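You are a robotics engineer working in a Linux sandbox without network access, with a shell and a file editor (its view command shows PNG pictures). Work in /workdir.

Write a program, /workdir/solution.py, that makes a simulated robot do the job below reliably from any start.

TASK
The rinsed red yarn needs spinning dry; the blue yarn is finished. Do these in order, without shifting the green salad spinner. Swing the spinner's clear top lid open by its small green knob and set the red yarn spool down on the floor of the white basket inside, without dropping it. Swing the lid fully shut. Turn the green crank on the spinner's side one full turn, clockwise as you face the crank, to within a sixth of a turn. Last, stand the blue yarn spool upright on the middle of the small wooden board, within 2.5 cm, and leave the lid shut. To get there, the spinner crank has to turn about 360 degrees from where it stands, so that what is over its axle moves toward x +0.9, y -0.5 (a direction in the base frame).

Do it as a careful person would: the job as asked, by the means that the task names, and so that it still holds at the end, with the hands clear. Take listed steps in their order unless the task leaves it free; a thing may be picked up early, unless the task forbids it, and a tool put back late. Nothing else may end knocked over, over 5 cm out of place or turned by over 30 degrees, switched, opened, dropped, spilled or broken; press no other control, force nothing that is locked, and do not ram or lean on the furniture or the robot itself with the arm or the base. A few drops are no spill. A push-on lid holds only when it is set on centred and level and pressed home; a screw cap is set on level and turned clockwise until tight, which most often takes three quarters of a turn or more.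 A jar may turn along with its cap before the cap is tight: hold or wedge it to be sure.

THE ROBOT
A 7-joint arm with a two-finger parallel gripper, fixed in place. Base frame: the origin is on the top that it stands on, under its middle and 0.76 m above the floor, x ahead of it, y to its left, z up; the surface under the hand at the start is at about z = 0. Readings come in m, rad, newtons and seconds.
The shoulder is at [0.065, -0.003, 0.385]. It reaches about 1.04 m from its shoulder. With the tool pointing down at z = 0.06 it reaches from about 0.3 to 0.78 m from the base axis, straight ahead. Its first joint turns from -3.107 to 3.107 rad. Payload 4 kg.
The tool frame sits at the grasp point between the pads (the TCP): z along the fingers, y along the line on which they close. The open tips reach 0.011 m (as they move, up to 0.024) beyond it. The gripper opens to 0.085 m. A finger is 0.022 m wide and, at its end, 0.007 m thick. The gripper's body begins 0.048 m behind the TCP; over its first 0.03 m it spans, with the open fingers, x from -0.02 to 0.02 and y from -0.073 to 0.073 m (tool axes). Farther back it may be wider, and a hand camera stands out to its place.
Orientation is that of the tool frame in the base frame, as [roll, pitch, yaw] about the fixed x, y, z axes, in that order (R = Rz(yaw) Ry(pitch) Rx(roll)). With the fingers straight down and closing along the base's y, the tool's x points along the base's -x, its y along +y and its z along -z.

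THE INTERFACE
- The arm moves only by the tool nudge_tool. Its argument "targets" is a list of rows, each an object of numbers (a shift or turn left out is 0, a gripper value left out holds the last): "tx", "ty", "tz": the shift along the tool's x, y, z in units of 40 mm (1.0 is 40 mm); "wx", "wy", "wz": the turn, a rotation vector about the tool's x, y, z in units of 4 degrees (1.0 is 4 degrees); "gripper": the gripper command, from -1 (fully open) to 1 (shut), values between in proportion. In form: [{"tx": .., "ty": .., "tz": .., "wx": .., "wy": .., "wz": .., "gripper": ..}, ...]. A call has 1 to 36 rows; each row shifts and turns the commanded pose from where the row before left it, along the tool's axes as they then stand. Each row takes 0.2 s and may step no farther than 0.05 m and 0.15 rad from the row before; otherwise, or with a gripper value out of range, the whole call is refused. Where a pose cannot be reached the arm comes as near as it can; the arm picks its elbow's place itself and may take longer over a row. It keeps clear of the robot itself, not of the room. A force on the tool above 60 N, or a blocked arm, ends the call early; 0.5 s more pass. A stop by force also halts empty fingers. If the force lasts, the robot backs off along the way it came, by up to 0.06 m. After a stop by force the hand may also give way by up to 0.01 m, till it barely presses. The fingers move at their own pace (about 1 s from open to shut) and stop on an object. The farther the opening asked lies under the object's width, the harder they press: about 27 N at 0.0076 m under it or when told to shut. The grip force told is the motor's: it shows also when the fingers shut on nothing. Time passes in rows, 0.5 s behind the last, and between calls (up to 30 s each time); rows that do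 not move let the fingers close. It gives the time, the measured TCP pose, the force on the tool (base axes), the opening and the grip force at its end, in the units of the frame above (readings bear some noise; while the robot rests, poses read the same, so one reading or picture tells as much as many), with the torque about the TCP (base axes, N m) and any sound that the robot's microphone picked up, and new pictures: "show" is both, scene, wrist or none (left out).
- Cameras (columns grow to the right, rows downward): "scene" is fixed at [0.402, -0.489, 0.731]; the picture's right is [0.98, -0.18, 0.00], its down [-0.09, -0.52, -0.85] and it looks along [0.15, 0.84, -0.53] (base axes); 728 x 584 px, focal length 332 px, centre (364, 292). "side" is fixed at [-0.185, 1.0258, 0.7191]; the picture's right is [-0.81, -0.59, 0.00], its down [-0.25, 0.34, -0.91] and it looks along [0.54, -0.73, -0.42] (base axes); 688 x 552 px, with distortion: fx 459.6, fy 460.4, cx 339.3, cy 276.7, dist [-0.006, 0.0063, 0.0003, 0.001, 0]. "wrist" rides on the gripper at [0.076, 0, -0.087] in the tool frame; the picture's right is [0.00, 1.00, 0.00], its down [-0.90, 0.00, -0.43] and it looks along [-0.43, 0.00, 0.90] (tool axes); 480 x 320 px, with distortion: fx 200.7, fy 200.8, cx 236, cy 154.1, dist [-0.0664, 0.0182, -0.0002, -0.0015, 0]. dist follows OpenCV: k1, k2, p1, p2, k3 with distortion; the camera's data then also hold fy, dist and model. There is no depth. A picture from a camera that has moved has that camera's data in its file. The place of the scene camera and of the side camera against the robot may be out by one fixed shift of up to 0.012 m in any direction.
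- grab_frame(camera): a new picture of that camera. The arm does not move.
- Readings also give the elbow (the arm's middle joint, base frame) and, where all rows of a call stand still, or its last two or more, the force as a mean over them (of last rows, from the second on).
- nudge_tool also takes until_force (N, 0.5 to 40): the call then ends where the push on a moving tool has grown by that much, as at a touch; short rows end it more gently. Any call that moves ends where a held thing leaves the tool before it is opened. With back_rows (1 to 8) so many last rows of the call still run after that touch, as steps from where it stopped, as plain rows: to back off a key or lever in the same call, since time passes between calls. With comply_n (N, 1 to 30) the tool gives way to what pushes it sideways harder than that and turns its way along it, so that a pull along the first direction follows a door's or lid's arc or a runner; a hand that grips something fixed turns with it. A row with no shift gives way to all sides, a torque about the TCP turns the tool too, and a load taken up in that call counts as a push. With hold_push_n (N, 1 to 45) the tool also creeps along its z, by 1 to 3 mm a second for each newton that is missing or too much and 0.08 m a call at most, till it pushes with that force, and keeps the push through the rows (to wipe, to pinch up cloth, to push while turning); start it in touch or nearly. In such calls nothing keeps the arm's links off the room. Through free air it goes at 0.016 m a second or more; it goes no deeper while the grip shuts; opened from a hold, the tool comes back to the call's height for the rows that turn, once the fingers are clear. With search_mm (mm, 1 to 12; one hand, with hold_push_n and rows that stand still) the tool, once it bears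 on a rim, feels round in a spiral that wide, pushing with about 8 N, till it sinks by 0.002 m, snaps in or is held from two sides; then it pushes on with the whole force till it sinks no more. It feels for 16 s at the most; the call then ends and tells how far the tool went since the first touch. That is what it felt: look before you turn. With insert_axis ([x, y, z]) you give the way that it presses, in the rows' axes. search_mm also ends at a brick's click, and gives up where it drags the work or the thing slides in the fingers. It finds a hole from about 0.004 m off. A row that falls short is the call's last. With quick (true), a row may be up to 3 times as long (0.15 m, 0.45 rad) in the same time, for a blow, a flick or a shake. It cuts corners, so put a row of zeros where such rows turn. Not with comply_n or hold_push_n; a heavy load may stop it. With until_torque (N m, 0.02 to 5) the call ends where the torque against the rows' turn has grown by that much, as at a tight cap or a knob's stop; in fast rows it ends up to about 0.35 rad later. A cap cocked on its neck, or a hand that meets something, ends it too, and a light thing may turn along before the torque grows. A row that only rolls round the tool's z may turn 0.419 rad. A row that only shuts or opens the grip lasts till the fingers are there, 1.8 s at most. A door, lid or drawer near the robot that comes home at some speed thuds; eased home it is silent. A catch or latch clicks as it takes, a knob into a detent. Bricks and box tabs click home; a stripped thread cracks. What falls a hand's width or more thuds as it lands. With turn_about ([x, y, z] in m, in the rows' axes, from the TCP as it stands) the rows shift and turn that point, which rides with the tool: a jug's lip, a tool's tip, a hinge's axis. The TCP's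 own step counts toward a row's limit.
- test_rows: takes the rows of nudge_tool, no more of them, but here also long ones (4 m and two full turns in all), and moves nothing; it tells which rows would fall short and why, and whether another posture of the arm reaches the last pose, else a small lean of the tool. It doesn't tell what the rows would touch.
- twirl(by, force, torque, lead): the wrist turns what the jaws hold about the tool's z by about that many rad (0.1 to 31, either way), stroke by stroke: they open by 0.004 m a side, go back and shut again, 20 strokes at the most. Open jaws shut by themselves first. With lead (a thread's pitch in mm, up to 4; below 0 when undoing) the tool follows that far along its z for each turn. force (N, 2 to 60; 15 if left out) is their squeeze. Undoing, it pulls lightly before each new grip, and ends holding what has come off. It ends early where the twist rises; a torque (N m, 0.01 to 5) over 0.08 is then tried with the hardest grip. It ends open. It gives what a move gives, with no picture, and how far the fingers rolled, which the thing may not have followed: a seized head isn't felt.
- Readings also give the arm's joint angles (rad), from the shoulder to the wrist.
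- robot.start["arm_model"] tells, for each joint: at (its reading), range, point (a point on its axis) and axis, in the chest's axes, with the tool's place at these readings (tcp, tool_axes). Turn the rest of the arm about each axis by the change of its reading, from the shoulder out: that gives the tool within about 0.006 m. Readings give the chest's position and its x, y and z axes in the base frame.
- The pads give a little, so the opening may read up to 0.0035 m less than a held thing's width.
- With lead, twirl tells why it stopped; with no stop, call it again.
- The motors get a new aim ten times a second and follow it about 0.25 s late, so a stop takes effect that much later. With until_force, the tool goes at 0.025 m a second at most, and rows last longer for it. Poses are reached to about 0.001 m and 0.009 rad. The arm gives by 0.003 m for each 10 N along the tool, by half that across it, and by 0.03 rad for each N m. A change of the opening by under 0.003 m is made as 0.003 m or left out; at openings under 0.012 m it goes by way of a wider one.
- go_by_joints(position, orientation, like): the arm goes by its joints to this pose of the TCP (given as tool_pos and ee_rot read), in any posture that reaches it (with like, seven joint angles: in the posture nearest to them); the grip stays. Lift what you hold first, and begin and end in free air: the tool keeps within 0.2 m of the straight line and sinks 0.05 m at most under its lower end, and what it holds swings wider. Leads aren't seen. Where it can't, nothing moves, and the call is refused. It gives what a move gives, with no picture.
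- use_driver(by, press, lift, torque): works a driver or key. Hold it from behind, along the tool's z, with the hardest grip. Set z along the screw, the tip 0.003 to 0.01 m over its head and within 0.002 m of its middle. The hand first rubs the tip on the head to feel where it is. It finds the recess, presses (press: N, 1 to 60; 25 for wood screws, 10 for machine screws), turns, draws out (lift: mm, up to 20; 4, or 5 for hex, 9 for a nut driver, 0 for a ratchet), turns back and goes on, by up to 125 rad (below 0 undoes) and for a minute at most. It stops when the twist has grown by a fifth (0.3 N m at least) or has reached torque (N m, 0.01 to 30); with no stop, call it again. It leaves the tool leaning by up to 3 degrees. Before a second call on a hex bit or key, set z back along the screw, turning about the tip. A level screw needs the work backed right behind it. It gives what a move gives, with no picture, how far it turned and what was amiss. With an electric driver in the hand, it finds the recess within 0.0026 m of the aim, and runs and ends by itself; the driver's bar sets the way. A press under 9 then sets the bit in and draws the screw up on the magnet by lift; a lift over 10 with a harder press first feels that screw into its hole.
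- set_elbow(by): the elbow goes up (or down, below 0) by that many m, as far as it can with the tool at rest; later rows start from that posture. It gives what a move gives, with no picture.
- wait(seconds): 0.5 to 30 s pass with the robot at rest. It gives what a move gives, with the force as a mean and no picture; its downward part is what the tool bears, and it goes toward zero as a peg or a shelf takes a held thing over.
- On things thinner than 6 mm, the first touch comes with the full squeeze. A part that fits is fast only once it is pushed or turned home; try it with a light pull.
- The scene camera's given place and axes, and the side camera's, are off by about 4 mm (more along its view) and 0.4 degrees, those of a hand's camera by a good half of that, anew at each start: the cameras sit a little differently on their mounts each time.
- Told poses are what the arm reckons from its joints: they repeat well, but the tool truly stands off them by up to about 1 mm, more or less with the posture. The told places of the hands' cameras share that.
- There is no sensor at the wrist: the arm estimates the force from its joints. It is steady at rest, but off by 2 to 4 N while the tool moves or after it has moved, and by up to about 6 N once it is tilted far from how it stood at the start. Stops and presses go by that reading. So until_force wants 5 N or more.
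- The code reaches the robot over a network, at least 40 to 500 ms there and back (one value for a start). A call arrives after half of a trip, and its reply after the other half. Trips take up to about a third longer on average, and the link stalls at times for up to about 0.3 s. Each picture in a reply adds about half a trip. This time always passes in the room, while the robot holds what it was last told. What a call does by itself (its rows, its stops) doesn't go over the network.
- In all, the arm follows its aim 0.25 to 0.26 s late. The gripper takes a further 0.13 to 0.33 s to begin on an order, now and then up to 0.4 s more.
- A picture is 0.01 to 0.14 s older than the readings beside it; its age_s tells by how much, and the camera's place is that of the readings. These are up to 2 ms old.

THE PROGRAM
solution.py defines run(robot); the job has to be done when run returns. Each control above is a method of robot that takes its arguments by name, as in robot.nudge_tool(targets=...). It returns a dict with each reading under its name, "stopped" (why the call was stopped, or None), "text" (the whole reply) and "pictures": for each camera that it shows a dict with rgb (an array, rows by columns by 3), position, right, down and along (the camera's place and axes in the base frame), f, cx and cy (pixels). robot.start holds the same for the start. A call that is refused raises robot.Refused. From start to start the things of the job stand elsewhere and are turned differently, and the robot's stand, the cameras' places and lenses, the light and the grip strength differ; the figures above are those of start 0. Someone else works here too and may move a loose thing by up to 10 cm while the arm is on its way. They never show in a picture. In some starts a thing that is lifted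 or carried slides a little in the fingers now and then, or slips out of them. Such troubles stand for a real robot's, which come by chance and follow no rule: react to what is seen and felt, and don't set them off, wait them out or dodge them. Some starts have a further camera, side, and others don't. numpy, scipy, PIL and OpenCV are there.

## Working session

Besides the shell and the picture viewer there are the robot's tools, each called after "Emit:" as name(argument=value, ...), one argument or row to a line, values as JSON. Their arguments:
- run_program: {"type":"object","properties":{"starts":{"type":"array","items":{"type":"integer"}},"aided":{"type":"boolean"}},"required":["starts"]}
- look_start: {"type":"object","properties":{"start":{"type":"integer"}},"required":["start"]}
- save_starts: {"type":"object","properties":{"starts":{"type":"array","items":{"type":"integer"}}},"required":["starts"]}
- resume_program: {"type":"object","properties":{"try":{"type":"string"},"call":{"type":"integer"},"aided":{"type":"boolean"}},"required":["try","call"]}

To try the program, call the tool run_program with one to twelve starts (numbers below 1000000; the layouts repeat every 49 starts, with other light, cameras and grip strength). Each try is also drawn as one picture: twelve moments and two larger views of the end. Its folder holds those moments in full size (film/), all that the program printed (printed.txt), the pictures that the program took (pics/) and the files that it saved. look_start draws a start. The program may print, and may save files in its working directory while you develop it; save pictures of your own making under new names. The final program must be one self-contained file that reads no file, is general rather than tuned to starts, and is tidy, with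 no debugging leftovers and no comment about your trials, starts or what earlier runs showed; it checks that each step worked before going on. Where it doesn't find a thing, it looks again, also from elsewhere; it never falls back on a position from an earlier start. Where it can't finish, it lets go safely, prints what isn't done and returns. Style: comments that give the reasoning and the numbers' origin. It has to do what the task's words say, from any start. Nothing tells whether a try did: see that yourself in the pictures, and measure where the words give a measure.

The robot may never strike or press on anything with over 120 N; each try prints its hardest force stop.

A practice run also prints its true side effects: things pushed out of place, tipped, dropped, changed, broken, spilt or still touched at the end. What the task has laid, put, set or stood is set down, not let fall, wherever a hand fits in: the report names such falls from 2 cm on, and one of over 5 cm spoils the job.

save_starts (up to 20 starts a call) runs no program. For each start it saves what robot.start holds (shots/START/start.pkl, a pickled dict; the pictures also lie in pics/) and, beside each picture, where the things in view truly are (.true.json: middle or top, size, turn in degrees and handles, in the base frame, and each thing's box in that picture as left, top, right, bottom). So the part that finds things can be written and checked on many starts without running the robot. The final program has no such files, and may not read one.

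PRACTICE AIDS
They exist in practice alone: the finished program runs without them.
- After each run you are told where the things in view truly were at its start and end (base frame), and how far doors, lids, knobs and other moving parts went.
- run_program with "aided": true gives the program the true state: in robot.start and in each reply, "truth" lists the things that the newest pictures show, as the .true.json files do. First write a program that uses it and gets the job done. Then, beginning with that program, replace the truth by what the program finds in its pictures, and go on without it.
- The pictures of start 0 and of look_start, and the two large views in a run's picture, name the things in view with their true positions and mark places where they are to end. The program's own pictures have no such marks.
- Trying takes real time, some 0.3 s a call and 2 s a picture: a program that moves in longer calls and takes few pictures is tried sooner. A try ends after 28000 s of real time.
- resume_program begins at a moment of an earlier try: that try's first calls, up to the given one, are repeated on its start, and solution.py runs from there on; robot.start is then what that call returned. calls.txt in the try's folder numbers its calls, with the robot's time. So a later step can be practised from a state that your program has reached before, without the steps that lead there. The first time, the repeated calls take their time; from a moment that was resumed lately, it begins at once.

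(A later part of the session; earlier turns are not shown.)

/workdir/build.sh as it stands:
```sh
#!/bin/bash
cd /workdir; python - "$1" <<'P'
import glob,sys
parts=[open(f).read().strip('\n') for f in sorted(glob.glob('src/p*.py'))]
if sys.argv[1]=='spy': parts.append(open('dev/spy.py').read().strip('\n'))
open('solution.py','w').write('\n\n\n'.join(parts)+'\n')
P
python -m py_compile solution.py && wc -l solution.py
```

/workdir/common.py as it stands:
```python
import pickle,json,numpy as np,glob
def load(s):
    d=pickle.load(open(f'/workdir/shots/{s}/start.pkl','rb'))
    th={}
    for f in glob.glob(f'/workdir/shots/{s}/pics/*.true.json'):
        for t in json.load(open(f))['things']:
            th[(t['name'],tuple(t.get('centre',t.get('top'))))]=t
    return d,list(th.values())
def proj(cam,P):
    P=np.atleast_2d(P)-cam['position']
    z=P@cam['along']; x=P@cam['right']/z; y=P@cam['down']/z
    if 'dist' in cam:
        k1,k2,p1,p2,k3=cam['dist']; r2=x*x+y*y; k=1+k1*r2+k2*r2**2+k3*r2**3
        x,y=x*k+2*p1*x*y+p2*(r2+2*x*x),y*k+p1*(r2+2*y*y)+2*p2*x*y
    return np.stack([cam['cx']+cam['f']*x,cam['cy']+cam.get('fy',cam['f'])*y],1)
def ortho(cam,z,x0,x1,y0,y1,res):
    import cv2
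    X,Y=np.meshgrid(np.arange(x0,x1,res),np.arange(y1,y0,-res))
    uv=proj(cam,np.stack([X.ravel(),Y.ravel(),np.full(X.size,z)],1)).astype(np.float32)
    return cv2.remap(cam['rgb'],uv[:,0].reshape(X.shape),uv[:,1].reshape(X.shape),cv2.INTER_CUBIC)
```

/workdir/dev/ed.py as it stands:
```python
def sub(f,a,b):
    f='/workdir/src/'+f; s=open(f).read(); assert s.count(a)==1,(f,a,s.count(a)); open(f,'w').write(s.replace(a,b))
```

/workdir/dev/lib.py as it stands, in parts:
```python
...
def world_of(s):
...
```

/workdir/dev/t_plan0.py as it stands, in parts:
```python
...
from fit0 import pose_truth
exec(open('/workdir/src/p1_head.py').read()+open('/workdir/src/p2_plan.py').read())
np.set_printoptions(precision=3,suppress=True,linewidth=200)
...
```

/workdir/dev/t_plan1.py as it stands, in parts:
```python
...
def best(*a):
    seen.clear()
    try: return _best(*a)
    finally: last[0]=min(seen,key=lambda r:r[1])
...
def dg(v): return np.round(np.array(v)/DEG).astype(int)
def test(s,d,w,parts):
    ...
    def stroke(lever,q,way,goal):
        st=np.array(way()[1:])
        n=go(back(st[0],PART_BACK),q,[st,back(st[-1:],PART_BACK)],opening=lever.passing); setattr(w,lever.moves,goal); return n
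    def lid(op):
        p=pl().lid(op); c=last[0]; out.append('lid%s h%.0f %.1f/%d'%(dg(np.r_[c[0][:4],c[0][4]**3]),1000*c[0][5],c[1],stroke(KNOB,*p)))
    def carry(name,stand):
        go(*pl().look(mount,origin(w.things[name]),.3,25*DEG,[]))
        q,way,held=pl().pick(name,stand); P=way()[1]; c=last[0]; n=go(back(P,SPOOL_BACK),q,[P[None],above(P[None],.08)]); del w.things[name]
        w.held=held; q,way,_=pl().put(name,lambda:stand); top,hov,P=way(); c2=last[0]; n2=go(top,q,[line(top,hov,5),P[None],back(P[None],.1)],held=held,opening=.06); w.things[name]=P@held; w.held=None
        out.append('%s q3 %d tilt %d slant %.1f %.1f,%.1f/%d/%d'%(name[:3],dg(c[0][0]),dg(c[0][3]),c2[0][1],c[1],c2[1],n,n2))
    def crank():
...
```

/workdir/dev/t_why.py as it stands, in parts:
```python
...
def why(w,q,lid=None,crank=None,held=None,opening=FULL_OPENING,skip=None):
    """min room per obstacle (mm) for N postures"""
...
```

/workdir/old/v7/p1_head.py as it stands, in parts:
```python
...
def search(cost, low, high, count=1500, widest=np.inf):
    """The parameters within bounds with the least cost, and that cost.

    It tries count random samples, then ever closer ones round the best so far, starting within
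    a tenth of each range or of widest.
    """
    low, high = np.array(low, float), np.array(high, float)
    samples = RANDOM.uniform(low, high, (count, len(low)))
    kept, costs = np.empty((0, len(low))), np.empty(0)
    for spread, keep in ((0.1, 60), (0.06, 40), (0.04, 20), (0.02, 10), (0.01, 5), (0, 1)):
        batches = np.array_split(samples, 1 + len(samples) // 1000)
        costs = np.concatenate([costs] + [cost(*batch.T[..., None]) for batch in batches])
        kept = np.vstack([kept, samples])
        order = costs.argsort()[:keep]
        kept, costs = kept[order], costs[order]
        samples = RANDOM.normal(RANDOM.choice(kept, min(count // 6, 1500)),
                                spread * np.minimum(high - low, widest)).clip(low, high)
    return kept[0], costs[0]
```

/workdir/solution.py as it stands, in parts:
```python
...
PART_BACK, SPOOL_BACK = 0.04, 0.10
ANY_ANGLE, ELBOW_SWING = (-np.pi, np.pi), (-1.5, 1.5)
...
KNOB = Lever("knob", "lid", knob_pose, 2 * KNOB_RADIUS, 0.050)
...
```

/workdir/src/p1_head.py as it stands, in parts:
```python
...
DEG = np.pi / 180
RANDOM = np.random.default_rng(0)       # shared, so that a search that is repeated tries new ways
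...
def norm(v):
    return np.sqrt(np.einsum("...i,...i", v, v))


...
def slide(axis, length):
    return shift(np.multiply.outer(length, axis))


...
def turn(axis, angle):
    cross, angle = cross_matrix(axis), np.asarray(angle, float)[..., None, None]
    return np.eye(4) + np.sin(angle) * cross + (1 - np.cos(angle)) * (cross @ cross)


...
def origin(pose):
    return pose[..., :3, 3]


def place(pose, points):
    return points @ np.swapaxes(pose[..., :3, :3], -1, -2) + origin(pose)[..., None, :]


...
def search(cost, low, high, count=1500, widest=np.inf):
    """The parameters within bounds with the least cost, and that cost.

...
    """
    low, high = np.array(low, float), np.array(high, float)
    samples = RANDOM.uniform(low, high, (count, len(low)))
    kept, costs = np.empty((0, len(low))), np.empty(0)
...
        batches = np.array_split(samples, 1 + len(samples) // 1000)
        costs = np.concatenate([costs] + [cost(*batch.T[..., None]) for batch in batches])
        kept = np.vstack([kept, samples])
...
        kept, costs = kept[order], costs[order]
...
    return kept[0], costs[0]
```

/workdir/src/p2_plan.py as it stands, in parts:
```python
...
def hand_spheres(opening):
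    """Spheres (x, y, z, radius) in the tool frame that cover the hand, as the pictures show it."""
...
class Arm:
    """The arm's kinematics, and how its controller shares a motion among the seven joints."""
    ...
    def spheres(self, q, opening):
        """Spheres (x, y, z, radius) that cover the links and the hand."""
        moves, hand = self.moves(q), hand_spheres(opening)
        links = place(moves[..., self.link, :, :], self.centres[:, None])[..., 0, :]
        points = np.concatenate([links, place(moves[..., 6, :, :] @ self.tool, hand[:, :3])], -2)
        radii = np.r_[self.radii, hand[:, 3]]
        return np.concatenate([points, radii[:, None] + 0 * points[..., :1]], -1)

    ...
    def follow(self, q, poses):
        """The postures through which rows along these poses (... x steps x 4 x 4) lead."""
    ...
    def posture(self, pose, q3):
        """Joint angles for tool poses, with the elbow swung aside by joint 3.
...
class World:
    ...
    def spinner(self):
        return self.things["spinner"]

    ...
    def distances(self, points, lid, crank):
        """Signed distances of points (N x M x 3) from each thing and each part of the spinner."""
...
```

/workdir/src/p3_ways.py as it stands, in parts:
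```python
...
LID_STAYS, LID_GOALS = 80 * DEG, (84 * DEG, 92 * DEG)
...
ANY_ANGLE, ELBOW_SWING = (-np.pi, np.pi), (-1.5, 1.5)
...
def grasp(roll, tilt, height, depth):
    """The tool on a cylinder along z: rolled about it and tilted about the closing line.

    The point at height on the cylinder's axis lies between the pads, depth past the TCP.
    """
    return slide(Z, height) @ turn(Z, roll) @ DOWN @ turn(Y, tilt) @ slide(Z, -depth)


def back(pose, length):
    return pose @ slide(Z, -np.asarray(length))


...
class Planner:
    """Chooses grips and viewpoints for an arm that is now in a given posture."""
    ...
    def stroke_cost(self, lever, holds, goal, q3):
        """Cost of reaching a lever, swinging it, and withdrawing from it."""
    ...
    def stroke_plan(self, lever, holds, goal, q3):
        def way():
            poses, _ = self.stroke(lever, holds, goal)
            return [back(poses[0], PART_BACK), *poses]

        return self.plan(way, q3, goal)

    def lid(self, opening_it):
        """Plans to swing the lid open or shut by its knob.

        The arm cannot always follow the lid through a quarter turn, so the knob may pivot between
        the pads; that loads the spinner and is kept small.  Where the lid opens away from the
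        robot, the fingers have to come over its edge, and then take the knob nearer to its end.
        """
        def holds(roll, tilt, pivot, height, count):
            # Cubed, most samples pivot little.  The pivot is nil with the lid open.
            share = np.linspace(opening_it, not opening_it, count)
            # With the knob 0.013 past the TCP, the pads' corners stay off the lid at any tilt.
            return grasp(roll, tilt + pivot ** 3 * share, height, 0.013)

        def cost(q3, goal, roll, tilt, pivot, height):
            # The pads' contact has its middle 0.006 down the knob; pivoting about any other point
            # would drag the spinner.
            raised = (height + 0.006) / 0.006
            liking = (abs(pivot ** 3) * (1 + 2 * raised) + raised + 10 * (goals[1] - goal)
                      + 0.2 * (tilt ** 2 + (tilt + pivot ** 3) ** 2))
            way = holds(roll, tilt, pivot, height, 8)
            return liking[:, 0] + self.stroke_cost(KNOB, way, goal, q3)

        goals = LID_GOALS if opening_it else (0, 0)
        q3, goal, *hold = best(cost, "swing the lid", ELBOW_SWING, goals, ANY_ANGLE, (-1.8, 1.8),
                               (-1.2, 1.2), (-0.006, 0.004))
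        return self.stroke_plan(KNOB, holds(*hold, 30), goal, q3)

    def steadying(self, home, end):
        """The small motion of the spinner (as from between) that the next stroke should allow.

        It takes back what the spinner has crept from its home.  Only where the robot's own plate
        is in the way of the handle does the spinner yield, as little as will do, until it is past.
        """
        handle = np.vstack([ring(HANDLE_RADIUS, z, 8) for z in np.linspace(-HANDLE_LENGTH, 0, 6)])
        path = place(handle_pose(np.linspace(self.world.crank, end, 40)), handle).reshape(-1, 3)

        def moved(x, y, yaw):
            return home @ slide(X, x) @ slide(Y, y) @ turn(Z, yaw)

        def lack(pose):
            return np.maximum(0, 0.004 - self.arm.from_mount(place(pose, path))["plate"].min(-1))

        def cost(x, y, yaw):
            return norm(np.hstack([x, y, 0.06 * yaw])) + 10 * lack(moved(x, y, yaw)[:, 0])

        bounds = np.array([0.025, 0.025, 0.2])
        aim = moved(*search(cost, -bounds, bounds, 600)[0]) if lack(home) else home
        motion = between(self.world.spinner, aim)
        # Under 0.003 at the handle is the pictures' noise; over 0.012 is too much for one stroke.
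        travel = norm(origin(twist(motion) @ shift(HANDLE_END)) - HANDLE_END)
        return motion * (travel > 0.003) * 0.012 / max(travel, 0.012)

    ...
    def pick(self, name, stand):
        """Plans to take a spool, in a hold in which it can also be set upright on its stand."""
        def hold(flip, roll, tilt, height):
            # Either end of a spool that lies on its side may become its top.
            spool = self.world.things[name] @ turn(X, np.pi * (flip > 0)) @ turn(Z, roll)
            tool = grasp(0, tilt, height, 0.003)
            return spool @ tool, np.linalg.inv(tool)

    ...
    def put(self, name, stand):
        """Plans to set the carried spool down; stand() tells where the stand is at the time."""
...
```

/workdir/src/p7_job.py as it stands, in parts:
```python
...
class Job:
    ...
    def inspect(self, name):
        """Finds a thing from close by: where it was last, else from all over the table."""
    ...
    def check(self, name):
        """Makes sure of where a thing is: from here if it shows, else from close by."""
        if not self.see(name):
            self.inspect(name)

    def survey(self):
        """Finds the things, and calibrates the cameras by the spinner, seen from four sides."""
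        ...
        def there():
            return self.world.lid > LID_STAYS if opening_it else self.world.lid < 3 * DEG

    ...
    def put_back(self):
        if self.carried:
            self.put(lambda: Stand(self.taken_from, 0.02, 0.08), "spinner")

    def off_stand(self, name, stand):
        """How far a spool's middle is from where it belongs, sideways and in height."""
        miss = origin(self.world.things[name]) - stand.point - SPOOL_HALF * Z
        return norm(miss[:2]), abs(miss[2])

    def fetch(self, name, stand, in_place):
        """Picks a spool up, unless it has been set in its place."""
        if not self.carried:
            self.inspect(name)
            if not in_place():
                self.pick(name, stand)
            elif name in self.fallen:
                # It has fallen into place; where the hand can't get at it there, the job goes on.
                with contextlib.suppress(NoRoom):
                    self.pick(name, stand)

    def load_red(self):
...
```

```bash
cd /workdir/dev; cat > /tmp/e.py <<'E'
from ed import sub
sub('p1_head.py','''    It tries count random samples, then ever closer ones round the best so far, starting within
    a tenth of each range or of widest.
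''','''    It tries count random samples, then ever closer ones round the best so far, from a tenth of
    each range or of widest on.  Cauchy's steps let single parameters leap while the others stay.
''')
sub('p1_head.py','''    for spread, keep in ((0.1, 60), (0.06, 40), (0.04, 20), (0.02, 10), (0.01, 5), (0, 1)):
''','''    for spread in np.geomspace(0.1, 0.004, 11):
''')
sub('p1_head.py','''        order = costs.argsort()[:keep]
''','''        order = costs.argsort()[:int(600 * spread)]
''')
sub('p1_head.py','''        samples = RANDOM.normal(RANDOM.choice(kept, min(count // 6, 1500)),
                                spread * np.minimum(high - low, widest)).clip(low, high)
''','''        samples = RANDOM.choice(kept, min(count // 12, 1000))
        steps = spread * np.minimum(high - low, widest) * RANDOM.standard_cauchy(samples.shape)
        samples = (samples + steps).clip(low, high)
''')
E
grep -c "np.geomspace" ../src/p1_head.py; PYTHONPATH=. python /tmp/e.py; sed -n '/^def search/,$p' ../src/p1_head.py
cat > t_44.py <<'E'
from t_plan1 import *
from t_why import why
import lib
s=int(sys.argv[1]); d,w=world_of(s)
print('shoulder',w.arm.shoulder)
for n,p in w.things.items(): print(n,origin(p),'r %.3f az %.0f'%(norm(origin(p)[:2]-w.arm.shoulder[:2]),np.arctan2(*(origin(p)-w.arm.shoulder)[1::-1])/DEG),'yaw %.0f'%(np.arctan2(p[1,0],p[0,0])/DEG))
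print('hinge dir az %.0f'%(np.arctan2(w.spinner[1,1],w.spinner[0,1])/DEG))
for seed in range(3):
    lib.RANDOM=np.random.default_rng(seed); pl=Planner(w,np.array(d['joint angles']))
    try: pl.lid(True)
    except NoRoom: pass
    c,tot=last[0]; q3,goal,roll,tilt,pivot,h=c
    holds=grasp(roll,tilt+pivot**3*np.linspace(1,0,8),h,0.013); poses,ang=pl.stroke(KNOB,holds,goal)
    q0=w.arm.posture(back(poses[0],PART_BACK),q3); q=w.arm.follow(q0,poses); qo=w.arm.follow(q[-1],back(poses[-1],np.linspace(0,PART_BACK,3)))
    o=why(w,q,lid=ang,opening=.026,skip='knob'); o2=why(w,qo,lid=goal,opening=.05,skip='knob')
    t=sorted([(v.min(),k,v.argmin()) for k,v in o.items()]+[(v.min(),'out:'+k,v.argmin()) for k,v in o2.items()])[:6]
    print('q3 %d goal %d roll %d tilt %d pivot %d h %.1f cost %.1f'%(*dg([q3,goal,roll,tilt,pivot**3]),1000*h,tot),' '.join('%s@%d %.1f'%(k,i,1000*v) for v,k,i in t)); print(q[[0,4,7]])
E
python t_44.py 44; python t_44.py 38
```

```text
0
def search(cost, low, high, count=1500, widest=np.inf):
    """The parameters within bounds with the least cost, and that cost.

    It tries count random samples, then ever closer ones round the best so far, from a tenth of
    each range or of widest on.  Cauchy's steps let single parameters leap while the others stay.
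    """
    low, high = np.array(low, float), np.array(high, float)
    samples = RANDOM.uniform(low, high, (count, len(low)))
    kept, costs = np.empty((0, len(low))), np.empty(0)
    for spread in np.geomspace(0.1, 0.004, 11):
        batches = np.array_split(samples, 1 + len(samples) // 1000)
        costs = np.concatenate([costs] + [cost(*batch.T[..., None]) for batch in batches])
        kept = np.vstack([kept, samples])
        order = costs.argsort()[:int(600 * spread)]
        kept, costs = kept[order], costs[order]
        samples = RANDOM.choice(kept, min(count // 12, 1000))
        steps = spread * np.minimum(high - low, widest) * RANDOM.standard_cauchy(samples.shape)
        samples = (samples + steps).clip(low, high)
    return kept[0], costs[0]
shoulder [0.06  0.    0.385]
spinner [0.583 0.292 0.3  ] r 0.599 az 29 yaw -25
blue spool [ 0.562 -0.064  0.345] r 0.506 az -7 yaw 0
red spool [0.695 0.014 0.345] r 0.635 az 1 yaw 0
board [0.995 0.003 0.3  ] r 0.935 az 0 yaw 76
hinge dir az 65
q3 -35 goal 84 roll 180 tilt 91 pivot -51 h -0.8 cost 186.0 lid/hand@6 -2.1 out:lid/hand@0 0.6 out:q4@0 0.7 q4@7 0.9 q6@3 3.9 bowl/hand@0 16.7
[[ 0.389  0.31  -0.597  1.209  0.863  1.525 -1.36 ]
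 [ 0.972  0.767 -0.343  0.441  1.691  1.902 -0.373]
 [ 1.064  0.946 -0.28   0.179  1.809  1.541  0.347]]
q3 -61 goal 84 roll -177 tilt 93 pivot -28 h 3.9 cost 14.5 lid/hand@7 0.1 out:lid/hand@0 0.8 out:q4@0 3.6 q4@7 5.5 q6@3 10.6 bowl/hand@0 21.8
[[ 0.234  0.352 -1.025  1.623  1.436  1.58  -1.828]
 [ 0.729  0.618 -0.778  0.944  1.895  1.87  -0.614]
 [ 1.022  0.922 -0.627  0.225  2.069  1.562  0.355]]
q3 -37 goal 84 roll -177 tilt 93 pivot -29 h 4.0 cost 14.6 lid/hand@7 0.1 out:lid/hand@0 0.8 out:q4@0 3.4 q4@7 5.3 q6@3 21.7 bowl/hand@0 21.8
[[ 0.497  0.247 -0.608  1.612  1.287  1.412 -1.765]
 [ 0.836  0.574 -0.513  0.929  1.722  1.779 -0.625]
 [ 1.041  0.91  -0.423  0.223  1.876  1.537  0.351]]
shoulder [ 0.06  -0.     0.385]
spinner [0.612 0.14  0.   ] r 0.570 az 14 yaw -65
blue spool [ 0.745 -0.206  0.045] r 0.715 az -17 yaw 0
red spool [0.931 0.087 0.045] r 0.875 az 6 yaw 0
board [ 0.882 -0.077  0.   ] r 0.826 az -5 yaw 157
hinge dir az 25
q3 -21 goal 84 roll -122 tilt 99 pivot -53 h 3.5 cost 11.0 out:lid/hand@1 1.1 lid/hand@7 3.0 out:q4@2 5.1 q4@0 12.8 bowl/hand@0 20.9 out:q6@2 23.1
[[ 0.221  0.354 -0.341  2.352  1.99   0.608 -2.477]
 [ 0.36   0.389 -0.298  1.5    0.842  1.087 -0.799]
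 [ 0.471  0.898 -0.306  0.415  0.834  1.641 -0.045]]
q3 39 goal 84 roll -157 tilt 95 pivot -30 h 4.0 cost 10.2 out:lid/hand@1 0.8 lid/hand@7 1.2 out:q4@2 7.7 bowl/hand@0 21.9 out:q6@2 23.8 q4@7 26.2
[[ 1.368  0.823  0.735  2.072  1.113  0.716 -2.536]
 [ 1.067  0.74   0.52   1.373  0.88   1.307 -1.12 ]
 [ 0.786  1.096  0.393  0.432  0.831  1.638 -0.104]]
q3 -16 goal 84 roll -122 tilt 99 pivot -54 h 4.0 cost 11.0 out:lid/hand@1 1.5 lid/hand@7 3.1 out:q4@2 5.6 q4@0 14.3 bowl/hand@0 21.4 out:q6@2 23.9
[[ 0.28   0.336 -0.258  2.337  1.951  0.552 -2.44 ]
 [ 0.411  0.387 -0.224  1.49   0.806  1.081 -0.774]
 [ 0.485  0.894 -0.243  0.417  0.783  1.63  -0.037]]
```

View /workdir/shots/44/pics/000_side.png

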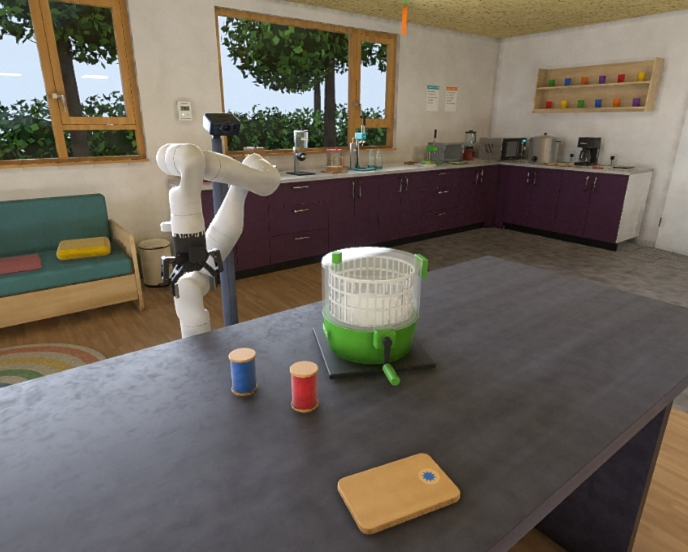

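```bash
cd /workdir/dev; python - <<'E'
from lib import *
d,w=world_of(44); print(w.arm.stops)
E
cat > t_44b.py <<'E'
from t_plan1 import *
from t_why import why
import lib
s=int(sys.argv[1]); d,w=world_of(s)
def holds(roll,tilt,pivot,height,depth,count=8):
    middle=(height-.011)/2
    return slide(Z,middle)@turn(Z,roll)@turn(Y,pivot*np.linspace(1,0,count))@slide(Z,height-middle)@grasp(0,tilt,0,depth)
for h,dep,goal,q6 in [(.004,.013,84,2.0),(.004,.017,84,2.0),(.004,.017,84,2.05),(.004,.017,88,2.0),(.002,.017,86,2.0),(0,.017,84,2.0),(.004,.017,92,2.0)]:
    Arm.HIGH[5]=q6; pl=Planner(w,np.array(d['joint angles']))
    def cost(q3,roll,tilt,pivot): return 0.5*abs(pivot[:,0])+pl.stroke_cost(KNOB,holds(roll,tilt,pivot,h,dep),goal*DEG,q3)
    c,tot=_search(cost,*zip(ELBOW_SWING,(-4.2,-1.5),(1.2,1.9),(-1.2,.3)),8000); q3,roll,tilt,pivot=c
    poses,ang=pl.stroke(KNOB,holds(roll,tilt,pivot,h,dep),goal*DEG)
    q0=w.arm.posture(back(poses[0],PART_BACK),q3); q=w.arm.follow(q0,poses); qo=w.arm.follow(q[-1],back(poses[-1],np.linspace(0,PART_BACK,3)))
    o=why(w,q,lid=ang,opening=.026,skip='knob'); o2=why(w,qo,lid=goal*DEG,opening=.05,skip='knob')
    t=sorted([(v.min(),k,v.argmin()) for k,v in o.items()]+[(v.min(),'out:'+k,v.argmin()) for k,v in o2.items()])[:5]
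    sp=w.arm.spheres(q[-1:],.026); g=w.distances(sp[...,:3],goal*DEG,0)['lid'][0]-sp[0,:,3]; k=g.argmin()-len(Arm.LINKS)
    print(h,dep,goal,q6,'q3 %d roll %d tilt %d pivot %d cost %.1f'%(*dg(c),tot),' '.join('%s@%d %.1f'%(k,i,1000*v) for v,k,i in t),hand_spheres(.026)[k],flush=True)
E
export OMP_NUM_THREADS=1 OPENBLAS_NUM_THREADS=1; python t_44b.py 44 > /tmp/a.txt & python t_44b.py 38 > /tmp/b.txt; wait; cat /tmp/a.txt /tmp/b.txt
```

```text
[[-3.054 -2.199 -3.054  0.035 -3.054 -2.042 -3.054]
 [ 3.054  2.199  3.054  2.531  3.054  2.042  3.054]]Traceback (most recent call last):
  File "/workdir/dev/t_44b.py", line 11, in <module>
    c,tot=_search(cost,*zip(ELBOW_SWING,(-4.2,-1.5),(1.2,1.9),(-1.2,.3)),8000); q3,roll,tilt,pivot=c
          ^^^^^^^
NameError: name '_search' is not defined. Did you mean: 'search'?
Traceback (most recent call last):
  File "/workdir/dev/t_44b.py", line 11, in <module>
    c,tot=_search(cost,*zip(ELBOW_SWING,(-4.2,-1.5),(1.2,1.9),(-1.2,.3)),8000); q3,roll,tilt,pivot=c
          ^^^^^^^
NameError: name '_search' is not defined. Did you mean: 'search'?
```

```bash
cd /workdir/dev; sed -i 's/_search(/search(/; s/,(.004,.017,84,2.05)//' t_44b.py; export OMP_NUM_THREADS=1 OPENBLAS_NUM_THREADS=1; python t_44b.py 44 > /tmp/a.txt & python t_44b.py 38 > /tmp/b.txt; wait; cat /tmp/a.txt /tmp/b.txt
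```

```text
Traceback (most recent call last):
  File "/workdir/dev/t_44b.py", line 11, in <module>
    c,tot=search(cost,*zip(ELBOW_SWING,(-4.2,-1.5),(1.2,1.9),(-1.2,.3)),8000); q3,roll,tilt,pivot=c
          ~~~~~~^^^^^^^^^^^^^^^^^^^^^^^^^^^^^^^^^^^^^^^^^^^^^^^^^^^^^^^^^^^^^
  File "/workdir/dev/t_plan1.py", line 5, in search
    r=_search(*a,**k); seen.append(r); return r
  File "/workdir/src/p1_head.py", line 178, in search
    costs = np.concatenate([costs] + [cost(*batch.T[..., None]) for batch in batches])
                                      ~~~~^^^^^^^^^^^^^^^^^^^^^
  File "/workdir/dev/t_44b.py", line 10, in cost
    def cost(q3,roll,tilt,pivot): return 0.5*abs(pivot[:,0])+pl.stroke_cost(KNOB,holds(roll,tilt,pivot,h,dep),goal*DEG,q3)
                                                             ~~~~~~~~~~~~~~^^^^^^^^^^^^^^^^^^^^^^^^^^^^^^^^^^^^^^^^^^^^^^^
  File "/workdir/src/p3_ways.py", line 91, in stroke_cost
    (back(poses[:, -1:], steps), {**passing, lever.moves: angles[:, -1:]}))
                                                          ~~~~~~^^^^^^^^
IndexError: too many indices for array: array is 1-dimensional, but 2 were indexed
Traceback (most recent call last):
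  File "/workdir/dev/t_44b.py", line 11, in <module>
    c,tot=search(cost,*zip(ELBOW_SWING,(-4.2,-1.5),(1.2,1.9),(-1.2,.3)),8000); q3,roll,tilt,pivot=c
          ~~~~~~^^^^^^^^^^^^^^^^^^^^^^^^^^^^^^^^^^^^^^^^^^^^^^^^^^^^^^^^^^^^^
  File "/workdir/dev/t_plan1.py", line 5, in search
    r=_search(*a,**k); seen.append(r); return r
  File "/workdir/src/p1_head.py", line 178, in search
    costs = np.concatenate([costs] + [cost(*batch.T[..., None]) for batch in batches])
                                      ~~~~^^^^^^^^^^^^^^^^^^^^^
  File "/workdir/dev/t_44b.py", line 10, in cost
    def cost(q3,roll,tilt,pivot): return 0.5*abs(pivot[:,0])+pl.stroke_cost(KNOB,holds(roll,tilt,pivot,h,dep),goal*DEG,q3)
                                                             ~~~~~~~~~~~~~~^^^^^^^^^^^^^^^^^^^^^^^^^^^^^^^^^^^^^^^^^^^^^^^
  File "/workdir/src/p3_ways.py", line 91, in stroke_cost
    (back(poses[:, -1:], steps), {**passing, lever.moves: angles[:, -1:]}))
                                                          ~~~~~~^^^^^^^^
IndexError: too many indices for array: array is 1-dimensional, but 2 were indexed
```

```bash
cd /workdir/dev; sed -i 's/goal\*DEG,q3)$/goal*DEG+0*q3,q3)/' t_44b.py; export OMP_NUM_THREADS=1 OPENBLAS_NUM_THREADS=1; python t_44b.py 44 > /tmp/a.txt & python t_44b.py 38 > /tmp/b.txt; wait; cat /tmp/a.txt /tmp/b.txt
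```

```text
0.004 0.013 84 2.0 q3 7 roll -176 tilt 94 pivot -59 cost 9.1 lid/hand@7 0.3 out:lid/hand@0 0.3 out:q4@0 4.3 q4@7 4.5 q6@3 17.4 [ 0.    -0.025 -0.09   0.021]
0.004 0.017 84 2.0 q3 -39 roll -179 tilt 93 pivot -39 cost 6.2 lid/hand@6 0.7 out:lid/hand@0 1.5 out:q4@0 7.4 q4@7 8.0 q6@3 12.3 [ 0.    -0.025 -0.09   0.021]
0.004 0.017 88 2.0 q3 86 roll -181 tilt 94 pivot -54 cost 184.6 lid/hand@6 -2.2 out:lid/hand@0 0.2 out:q4@0 2.6 q4@7 3.1 mast/link@0 16.6 [ 0.    -0.025 -0.09   0.021]
0.002 0.017 86 2.0 q3 86 roll -180 tilt 93 pivot -56 cost 168.1 lid/hand@6 -0.1 out:lid/hand@0 0.2 out:q4@0 1.1 q4@7 1.5 bowl/hand@0 19.8 [ 0.    -0.025 -0.09   0.021]
0 0.017 84 2.0 q3 -32 roll -180 tilt 91 pivot -35 cost 8.0 lid/hand@6 0.2 out:lid/hand@0 0.7 out:q4@0 5.1 q4@7 6.0 q6@3 14.4 [ 0.    -0.025 -0.09   0.021]
0.004 0.017 92 2.0 q3 85 roll -185 tilt 94 pivot -45 cost 235.3 lid/hand@6 -7.1 out:lid/hand@1 0.2 out:q4@0 0.4 q4@7 1.4 mast/link@0 15.5 [ 0.    -0.025 -0.09   0.021]
0.004 0.013 84 2.0 q3 -43 roll -111 tilt 101 pivot -69 cost 3.4 lid/hand@7 2.8 out:lid/hand@1 2.9 out:q4@2 10.8 bowl/hand@0 16.8 q6@0 19.3 [-0.009  0.02  -0.02   0.009]
0.004 0.017 84 2.0 q3 -23 roll -117 tilt 100 pivot -69 cost 3.1 lid/hand@7 2.6 out:lid/hand@0 2.9 out:q4@2 10.5 bowl/hand@0 20.3 q6@0 20.3 [-0.009 -0.02  -0.02   0.009]
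0.004 0.017 88 2.0 q3 86 roll -124 tilt 104 pivot -69 cost 204.9 out:lid/hand@1 -3.3 lid/hand@7 0.0 out:q4@2 0.4 q6@0 19.2 bowl/hand@0 20.0 [-0.009 -0.02  -0.02   0.009]
0.002 0.017 86 2.0 q3 57 roll -123 tilt 101 pivot -69 cost 189.2 out:lid/hand@1 -1.6 lid/hand@7 0.0 out:q4@2 0.4 q6@0 6.1 bowl/hand@0 18.9 [-0.009 -0.02  -0.02   0.009]
0 0.017 84 2.0 q3 20 roll -122 tilt 98 pivot -69 cost 162.6 lid/hand@7 -0.1 out:lid/hand@1 0.2 out:q4@2 0.9 q6@0 14.7 bowl/hand@0 17.6 [-0.009 -0.02  -0.02   0.009]
0.004 0.017 92 2.0 q3 9 roll -128 tilt 109 pivot -69 cost 472.3 out:lid/hand@1 -8.8 lid/hand@7 -2.7 out:q4@2 0.2 q4@7 18.1 bowl/hand@0 19.8 [-0.009 -0.02  -0.02   0.009]
```

```bash
cd /workdir/dev; python - <<'E'
import re
f='/workdir/src/p3_ways.py'; s=open(f).read()
a=s.index('        The arm cannot always follow the lid'); b=s.index('    def steadying')
s=s[:a]+'''        The arm cannot always follow the lid through a quarter turn, so the knob may pivot between
        the pads; that loads the spinner and is kept small.  A lid that opens away from the robot
        hides its knob: the fingers then reach round its edge, and only their corners take hold.
        """
        def holds(roll, tilt, pivot, scant, count):
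            # Cubed, most samples pivot little.  The pivot is nil with the lid open.
            tilts = tilt + pivot ** 3 * np.linspace(opening_it, not opening_it, count)
            # The full grip covers 0.017 of the knob and keeps the pads off the lid at any tilt;
            # the scantest covers 0.007.  Both pivot about the middle of what they cover.
            return (grasp(roll, tilts, 0.0025 * scant - 0.006, 0.013 + 0.004 * scant)
                    @ slide(X, 0.0075 * scant * np.sin(tilt)))

        def cost(q3, goal, roll, tilt, pivot, scant):
            liking = (abs(pivot ** 3) + 2 * scant + 20 * (goals[1] - goal)
                      + 0.2 * (tilt ** 2 + (tilt + pivot ** 3) ** 2))
            way = holds(roll, tilt, pivot, scant, 8)
            return liking[:, 0] + self.stroke_cost(KNOB, way, goal, q3)

        goals = LID_GOALS if opening_it else (0, 0)
        q3, goal, *hold = best(cost, "swing the lid", ELBOW_SWING, goals, ANY_ANGLE, (-1.8, 1.8),
                               (-1.2, 1.2), (0, 1))
        return self.stroke_plan(KNOB, holds(*hold, 30), goal, q3)

'''+s[b:]
open(f,'w').write(s)
f='t_plan1.py'; s=open(f).read()
s=s.replace("'lid%s h%.0f %.1f/%d'%(dg(np.r_[c[0][:4],c[0][4]**3]),1000*c[0][5]","'lid%s s%.1f %.1f/%d'%(dg(np.r_[c[0][:4],c[0][4]**3]),c[0][5]")
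s=s.replace("slant %.1f %.1f,%.1f/%d/%d'%(name[:3],dg(c[0][0]),dg(c[0][3]),c2[0][1],","slant %.1f lean %.0f %.1f,%.1f/%d/%d'%(name[:3],dg(c[0][0]),dg(c[0][3]),c2[0][1],14*c2[0][3]**3,")
open(f,'w').write(s)
E
export OMP_NUM_THREADS=1 OPENBLAS_NUM_THREADS=1; timeout 570 python t_plan1.py k $(seq 47 -2 1) > /tmp/a.txt & timeout 570 python t_plan1.py k $(seq 46 -2 0) > /tmp/b.txt; wait; sort -n /tmp/a.txt /tmp/b.txt
```

```text
0 1s lid[ -27   92 -178  -79   21] s0.2 3.5/4 lid[ -11    0 -176  -81   23] s0.3 3.0/1
1 2s lid[-12  92  62   0   0] s0.0 1.3/3 lid[-29   0  57   0   0] s0.0 1.2/1
2 1s lid[ -4  92   0 -65   5] s0.2 2.6/3 lid[-17   0  -1 -62   0] s0.2 2.3/1
3 1s lid[-21  92 -15 -50   0] s0.2 2.7/3 lid[-32   0 -14 -50   0] s0.2 2.4/1
4 1s lid[ -5  92  -5 -13   4] s0.0 1.7/1 lid[-25   0 -11 -14   0] s0.0 1.5/1
5 1s lid[-28  92 -16   2   0] s0.0 1.4/2 lid[-48   0  -7   4   0] s0.0 1.4/1
6 69s lid[ -9  92 138  54   0] s0.1 3.8/5 lid[ 15   0 139  54   0] s0.2 3.2/1
7 1s lid[ -24   92 -103   65    0] s0.2 2.7/3 lid[ -34    0 -109   60    0] s0.1 2.4/1
8 1s lid[-11  92  25  63  -1] s0.2 3.4/2 lid[-18   0  24  63   0] s0.1 3.3/1
9 1s lid[  29   92 -149   80  -88] s0.1 3.9/2 lid[  26    0 -161   78  -83] s0.1 3.5/1
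10 1s lid[ 27  92 178  39 -19] s0.1 2.3/2 lid[ 39   0 180  39 -18] s0.1 2.1/1
11 1s lid[  43   92 -179   57  -58] s0.1 3.1/2 lid[ 63   0 129  58   0] s0.3 2.8/2
12 1s lid[ -35   92 -105   79   -7] s0.2 3.1/3 lid[-16   0  76 -79   0] s0.2 2.6/2
13 1s lid[  8  92 -64 -13   1] s0.0 1.8/2 lid[-24   0 -56 -14   0] s0.0 1.5/1
14 1s lid[10 92 22 38 -3] s0.2 2.1/3 lid[-10   0  14  36   0] s0.1 1.9/1
15 2s lid[-31  92  21 -14   0] s0.0 1.9/3 lid[-27   0  14 -14   0] s0.0 1.5/1
16 1s lid[ -8  92   7 -21   4] s0.0 1.9/2 lid[-20   0   6 -21   0] s0.0 1.7/1
17 1s lid[ 36  92 149 -12   1] s0.0 2.4/2 lid[  44    0 -163   -8    0] s0.0 2.2/1
18 1s lid[   1   92 -161  -24    0] s0.0 2.1/1 lid[  15    0 -163  -24    0] s0.0 1.9/1
19 1s lid[  38   92 -180   27  -18] s0.0 2.4/2 lid[  49    0 -179   27  -15] s0.0 2.0/1
20 1s lid[  12   92 -180  -28    2] s0.1 2.6/2 lid[ 25   0 180 -27   0] s0.0 2.3/1
21 2s lid[   2   92 -145   -1    0] s0.0 1.5/1 lid[  15    0 -148    0    0] s0.0 1.3/1
22 1s lid[-35  92  81 -65  -1] s0.3 2.9/3 lid[-46   0  81 -62   2] s0.2 2.5/1
23 3s lid[-52  92  39  -4   0] s0.0 2.2/3 lid[-53   0  -3 -10  -3] s0.0 2.1/2
24 1s lid[-13  92 105   0   0] s0.0 1.3/2 lid[-32   0  87   0   0] s0.0 1.3/2
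25 1s lid[13 92 47 25  0] s0.0 1.8/3 lid[-19   0  44  25   0] s0.0 1.7/2
26 10s lid[ 2 92 15  7  0] s0.0 1.7/3 lid[-27   0  19   6   0] s0.0 1.3/1
27 7s lid[  4  92  74 -55  28] s0.0 2.8/2 lid[-14   0  19 -81   7] s0.2 3.7/4
28 1s lid[ 55  92 148  64   0] s0.2 2.9/3 lid[  37    0 -180   65  -51] s0.1 3.0/2
29 1s lid[-23  92  -8  80 -30] s0.1 3.4/3 lid[-26   0 -10  80 -40] s0.4 3.1/1
30 1s lid[-32  92  86 -65   7] s0.2 3.0/3 lid[-53   0 -96  61   0] s0.2 2.7/2
31 7s lid[-69  92 -10  93 -19] s1.0 6.1/3 lid[-42   0 -60  99 -77] s1.0 6.0/2
32 2s lid[-48  92  18  -8   0] s0.0 2.0/3 lid[-39   0 -11 -15   0] s0.0 1.8/2
33 1s lid[  0  92  66 -62  20] s0.2 2.8/2 lid[ 12   0  64 -73  34] s0.1 2.9/1
34 1s lid[ 36  92 115   0   0] s0.0 1.8/2 lid[ 49   0 109   0   0] s0.0 1.7/1
35 1s lid[-26  92   8 -53   0] s0.2 2.5/3 lid[-40   0  10 -53   0] s0.2 2.3/1
36 1s lid[  7  92  72 -51  24] s0.1 2.8/2 lid[ 23   0  54 -72  31] s0.2 3.0/2
37 1s lid[-3 92 37 22  0] s0.0 1.7/3 lid[-21   0  25  19   0] s0.0 1.6/2
38 13s lid[   6   84 -119  100  -79] s1.0 9.0/2 lid[  -2    0 -120  100  -76] s1.0 5.9/1
39 2s lid[  9  92  64 -66  21] s0.2 3.0/3 lid[ 10   0  60 -80  42] s0.3 3.1/1
40 2s lid[-39  92  63  17   0] s0.0 3.2/2 lid[-50   0  62  19   0] s0.0 2.9/1
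41 3s lid[-28  92  10 -13   0] s0.0 2.1/3 lid[-22   0  11 -13   0] s0.0 1.5/1
42 2s lid[-10  92  -2 -37   0] s0.1 2.4/4 lid[-23   0   0 -37   0] s0.2 2.0/1
43 2s lid[ 28  92  53 -82  24] s0.3 3.4/2 lid[-73   0  87 -68  11] s0.2 3.3/2
44 31s lid[ -33   84 -179   93  -35] s1.0 12.0/4 lid[ -26    0 -179   93  -29] s1.0 8.3/1
45 7s lid[-33  92  -7  84 -41] s0.3 4.8/2 lid[-16   0  34  66  -4] s0.3 4.3/2
46 20s lid[-18  92  19  24   0] s0.0 2.1/6 lid[-40   0  36  27   0] s0.0 1.9/2
47 2s lid[ -1  92  24 -56  46] s0.0 2.8/2 lid[-20   0  -1 -62   0] s0.2 2.3/2
```

```bash
cd /workdir/dev; cat > /tmp/e.py <<'E'
from ed import sub
sub('p3_ways.py','liking = (abs(pivot ** 3) + 2 * scant + 20','liking = (1.5 * abs(pivot ** 3) + 3 * scant + 20')
sub('p7_job.py','''    def fetch(self, name, stand, in_place):
        """Picks a spool up, unless it has been set in its place."""
        if not self.carried:
            self.inspect(name)
            if not in_place():
                self.pick(name, stand)
            elif name in self.fallen:
                # It has fallen into place; where the hand can't get at it there, the job goes on.
                with contextlib.suppress(NoRoom):
                    self.pick(name, stand)
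''','''    def carry(self, name, stand, landmark, in_place):
        """Takes a spool to its stand, unless it has been set there."""
        if not self.carried:
            self.inspect(name)
            if not in_place():
                self.pick(name, stand)
            elif name in self.fallen:
                # It has fallen into place; where the hand can't get at it there, the job goes on.
                with contextlib.suppress(NoRoom):
                    self.pick(name, stand)
        if self.carried:
            try:
                self.put(stand, landmark)
            except NoRoom:
                self.put_back()         # the next attempt takes a new hold
                raise
            self.inspect(name)
''')
E
grep -n "self.check(\"red spool\")" ../src/p7_job.py; python - <<'E'
import sys; sys.path.insert(0,'.')
s=open('/tmp/e.py').read()
s=s.replace("                raise\n            self.inspect(name)\n","                raise\n        return carrying\n") if False else s
E
sed -n '/def load_red/,/def let_go/p' ../src/p7_job.py | grep -n "fetch\|put(\|check\|inspect"
```

```text
247:            self.check("red spool")
13:        self.fetch("red spool", basket, inside)
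15:            self.put(basket, "spinner")
16:            self.check("red spool")
30:        self.inspect("board")
31:        self.fetch("blue spool", board, standing)
33:            self.put(board, "board")
34:            self.inspect("blue spool")
```

```bash
cd /workdir/dev; cat > /tmp/e.py <<'E'
from ed import sub
sub('p3_ways.py','liking = (abs(pivot ** 3) + 2 * scant + 20','liking = (1.5 * abs(pivot ** 3) + 3 * scant + 20')
sub('p7_job.py','''    def off_stand(self''','''    def deliver(self, stand, landmark):
        try:
            self.put(stand, landmark)
        except NoRoom:
            self.put_back()             # so that the next attempt can take a new hold
            raise

    def off_stand(self''')
sub('p7_job.py','self.put(basket, "spinner")','self.deliver(basket, "spinner")')
sub('p7_job.py','self.put(board, "board")','self.deliver(board, "board")')
E
PYTHONPATH=. python /tmp/e.py; cd ..; ./build.sh spy; cat dev/t_find.py | head -40; cat dev/par.sh
```

```text
1526 solution.py
from lib import *
class R: pass
def mk(d,cams):
    r=R(); r.start=dict(d); r.start['pictures']={k:v for k,v in d['pictures'].items() if k in cams}
    h=Hand(r); w=World(Arm(d)); return w,Eyes(w,h),r
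def fmt(r): return ' '.join('%s %d/%d'%(k[:2],r.met[k],r.due[k]) for k in r.met if k!='wall')
last=[None]; _fit=Eyes.fit
def fit(*a,**k): last[0]=_fit(*a,**k); return last[0]
Eyes.fit=fit
if __name__=='__main__':
  cams=sys.argv[1].split(',')
  for s in map(int,sys.argv[2:]):
    d,true=world_of(s); w,e,r=mk(d,cams); V=e.views(r.start['pictures']); out=[]; t0=time.time()
    for n in ('spinner','board','red spool','blue spool'):
        ok=e.calibrate(V) if n=='spinner' else e.find(n,V)
        b=between(true.things[n],last[0].pose)
        ya=(b[5]/DEG+90)%180-90 if n=='board' else b[5]/DEG if n=='spinner' else np.arccos(min(1,last[0].pose[2,2]))/DEG
        bad=norm(b[:3])>.035 or abs(ya)>8
        out.append('%s%s %2.0fmm %2.0f° %s'%({(1,1):'!!!FALSE ',(1,0):'',(0,1):'(lost) ',(0,0):'(MISSED) '}[int(ok),int(bad)],n[:3],1000*norm(b[:3]),ya,fmt(last[0]) if bad or not ok else ''))
        if 'spinner' not in w.things: break
    print(s,'%.0fs'%(time.time()-t0),' | '.join(out),flush=True)
#!/bin/bash
# par.sh script args... : runs over starts 0..35 on two cores
python "$@" $(seq 0 17) > /tmp/a.txt 2>&1 &
python "$@" $(seq 18 35) > /tmp/b.txt 2>&1
wait; cat /tmp/a.txt /tmp/b.txt
```

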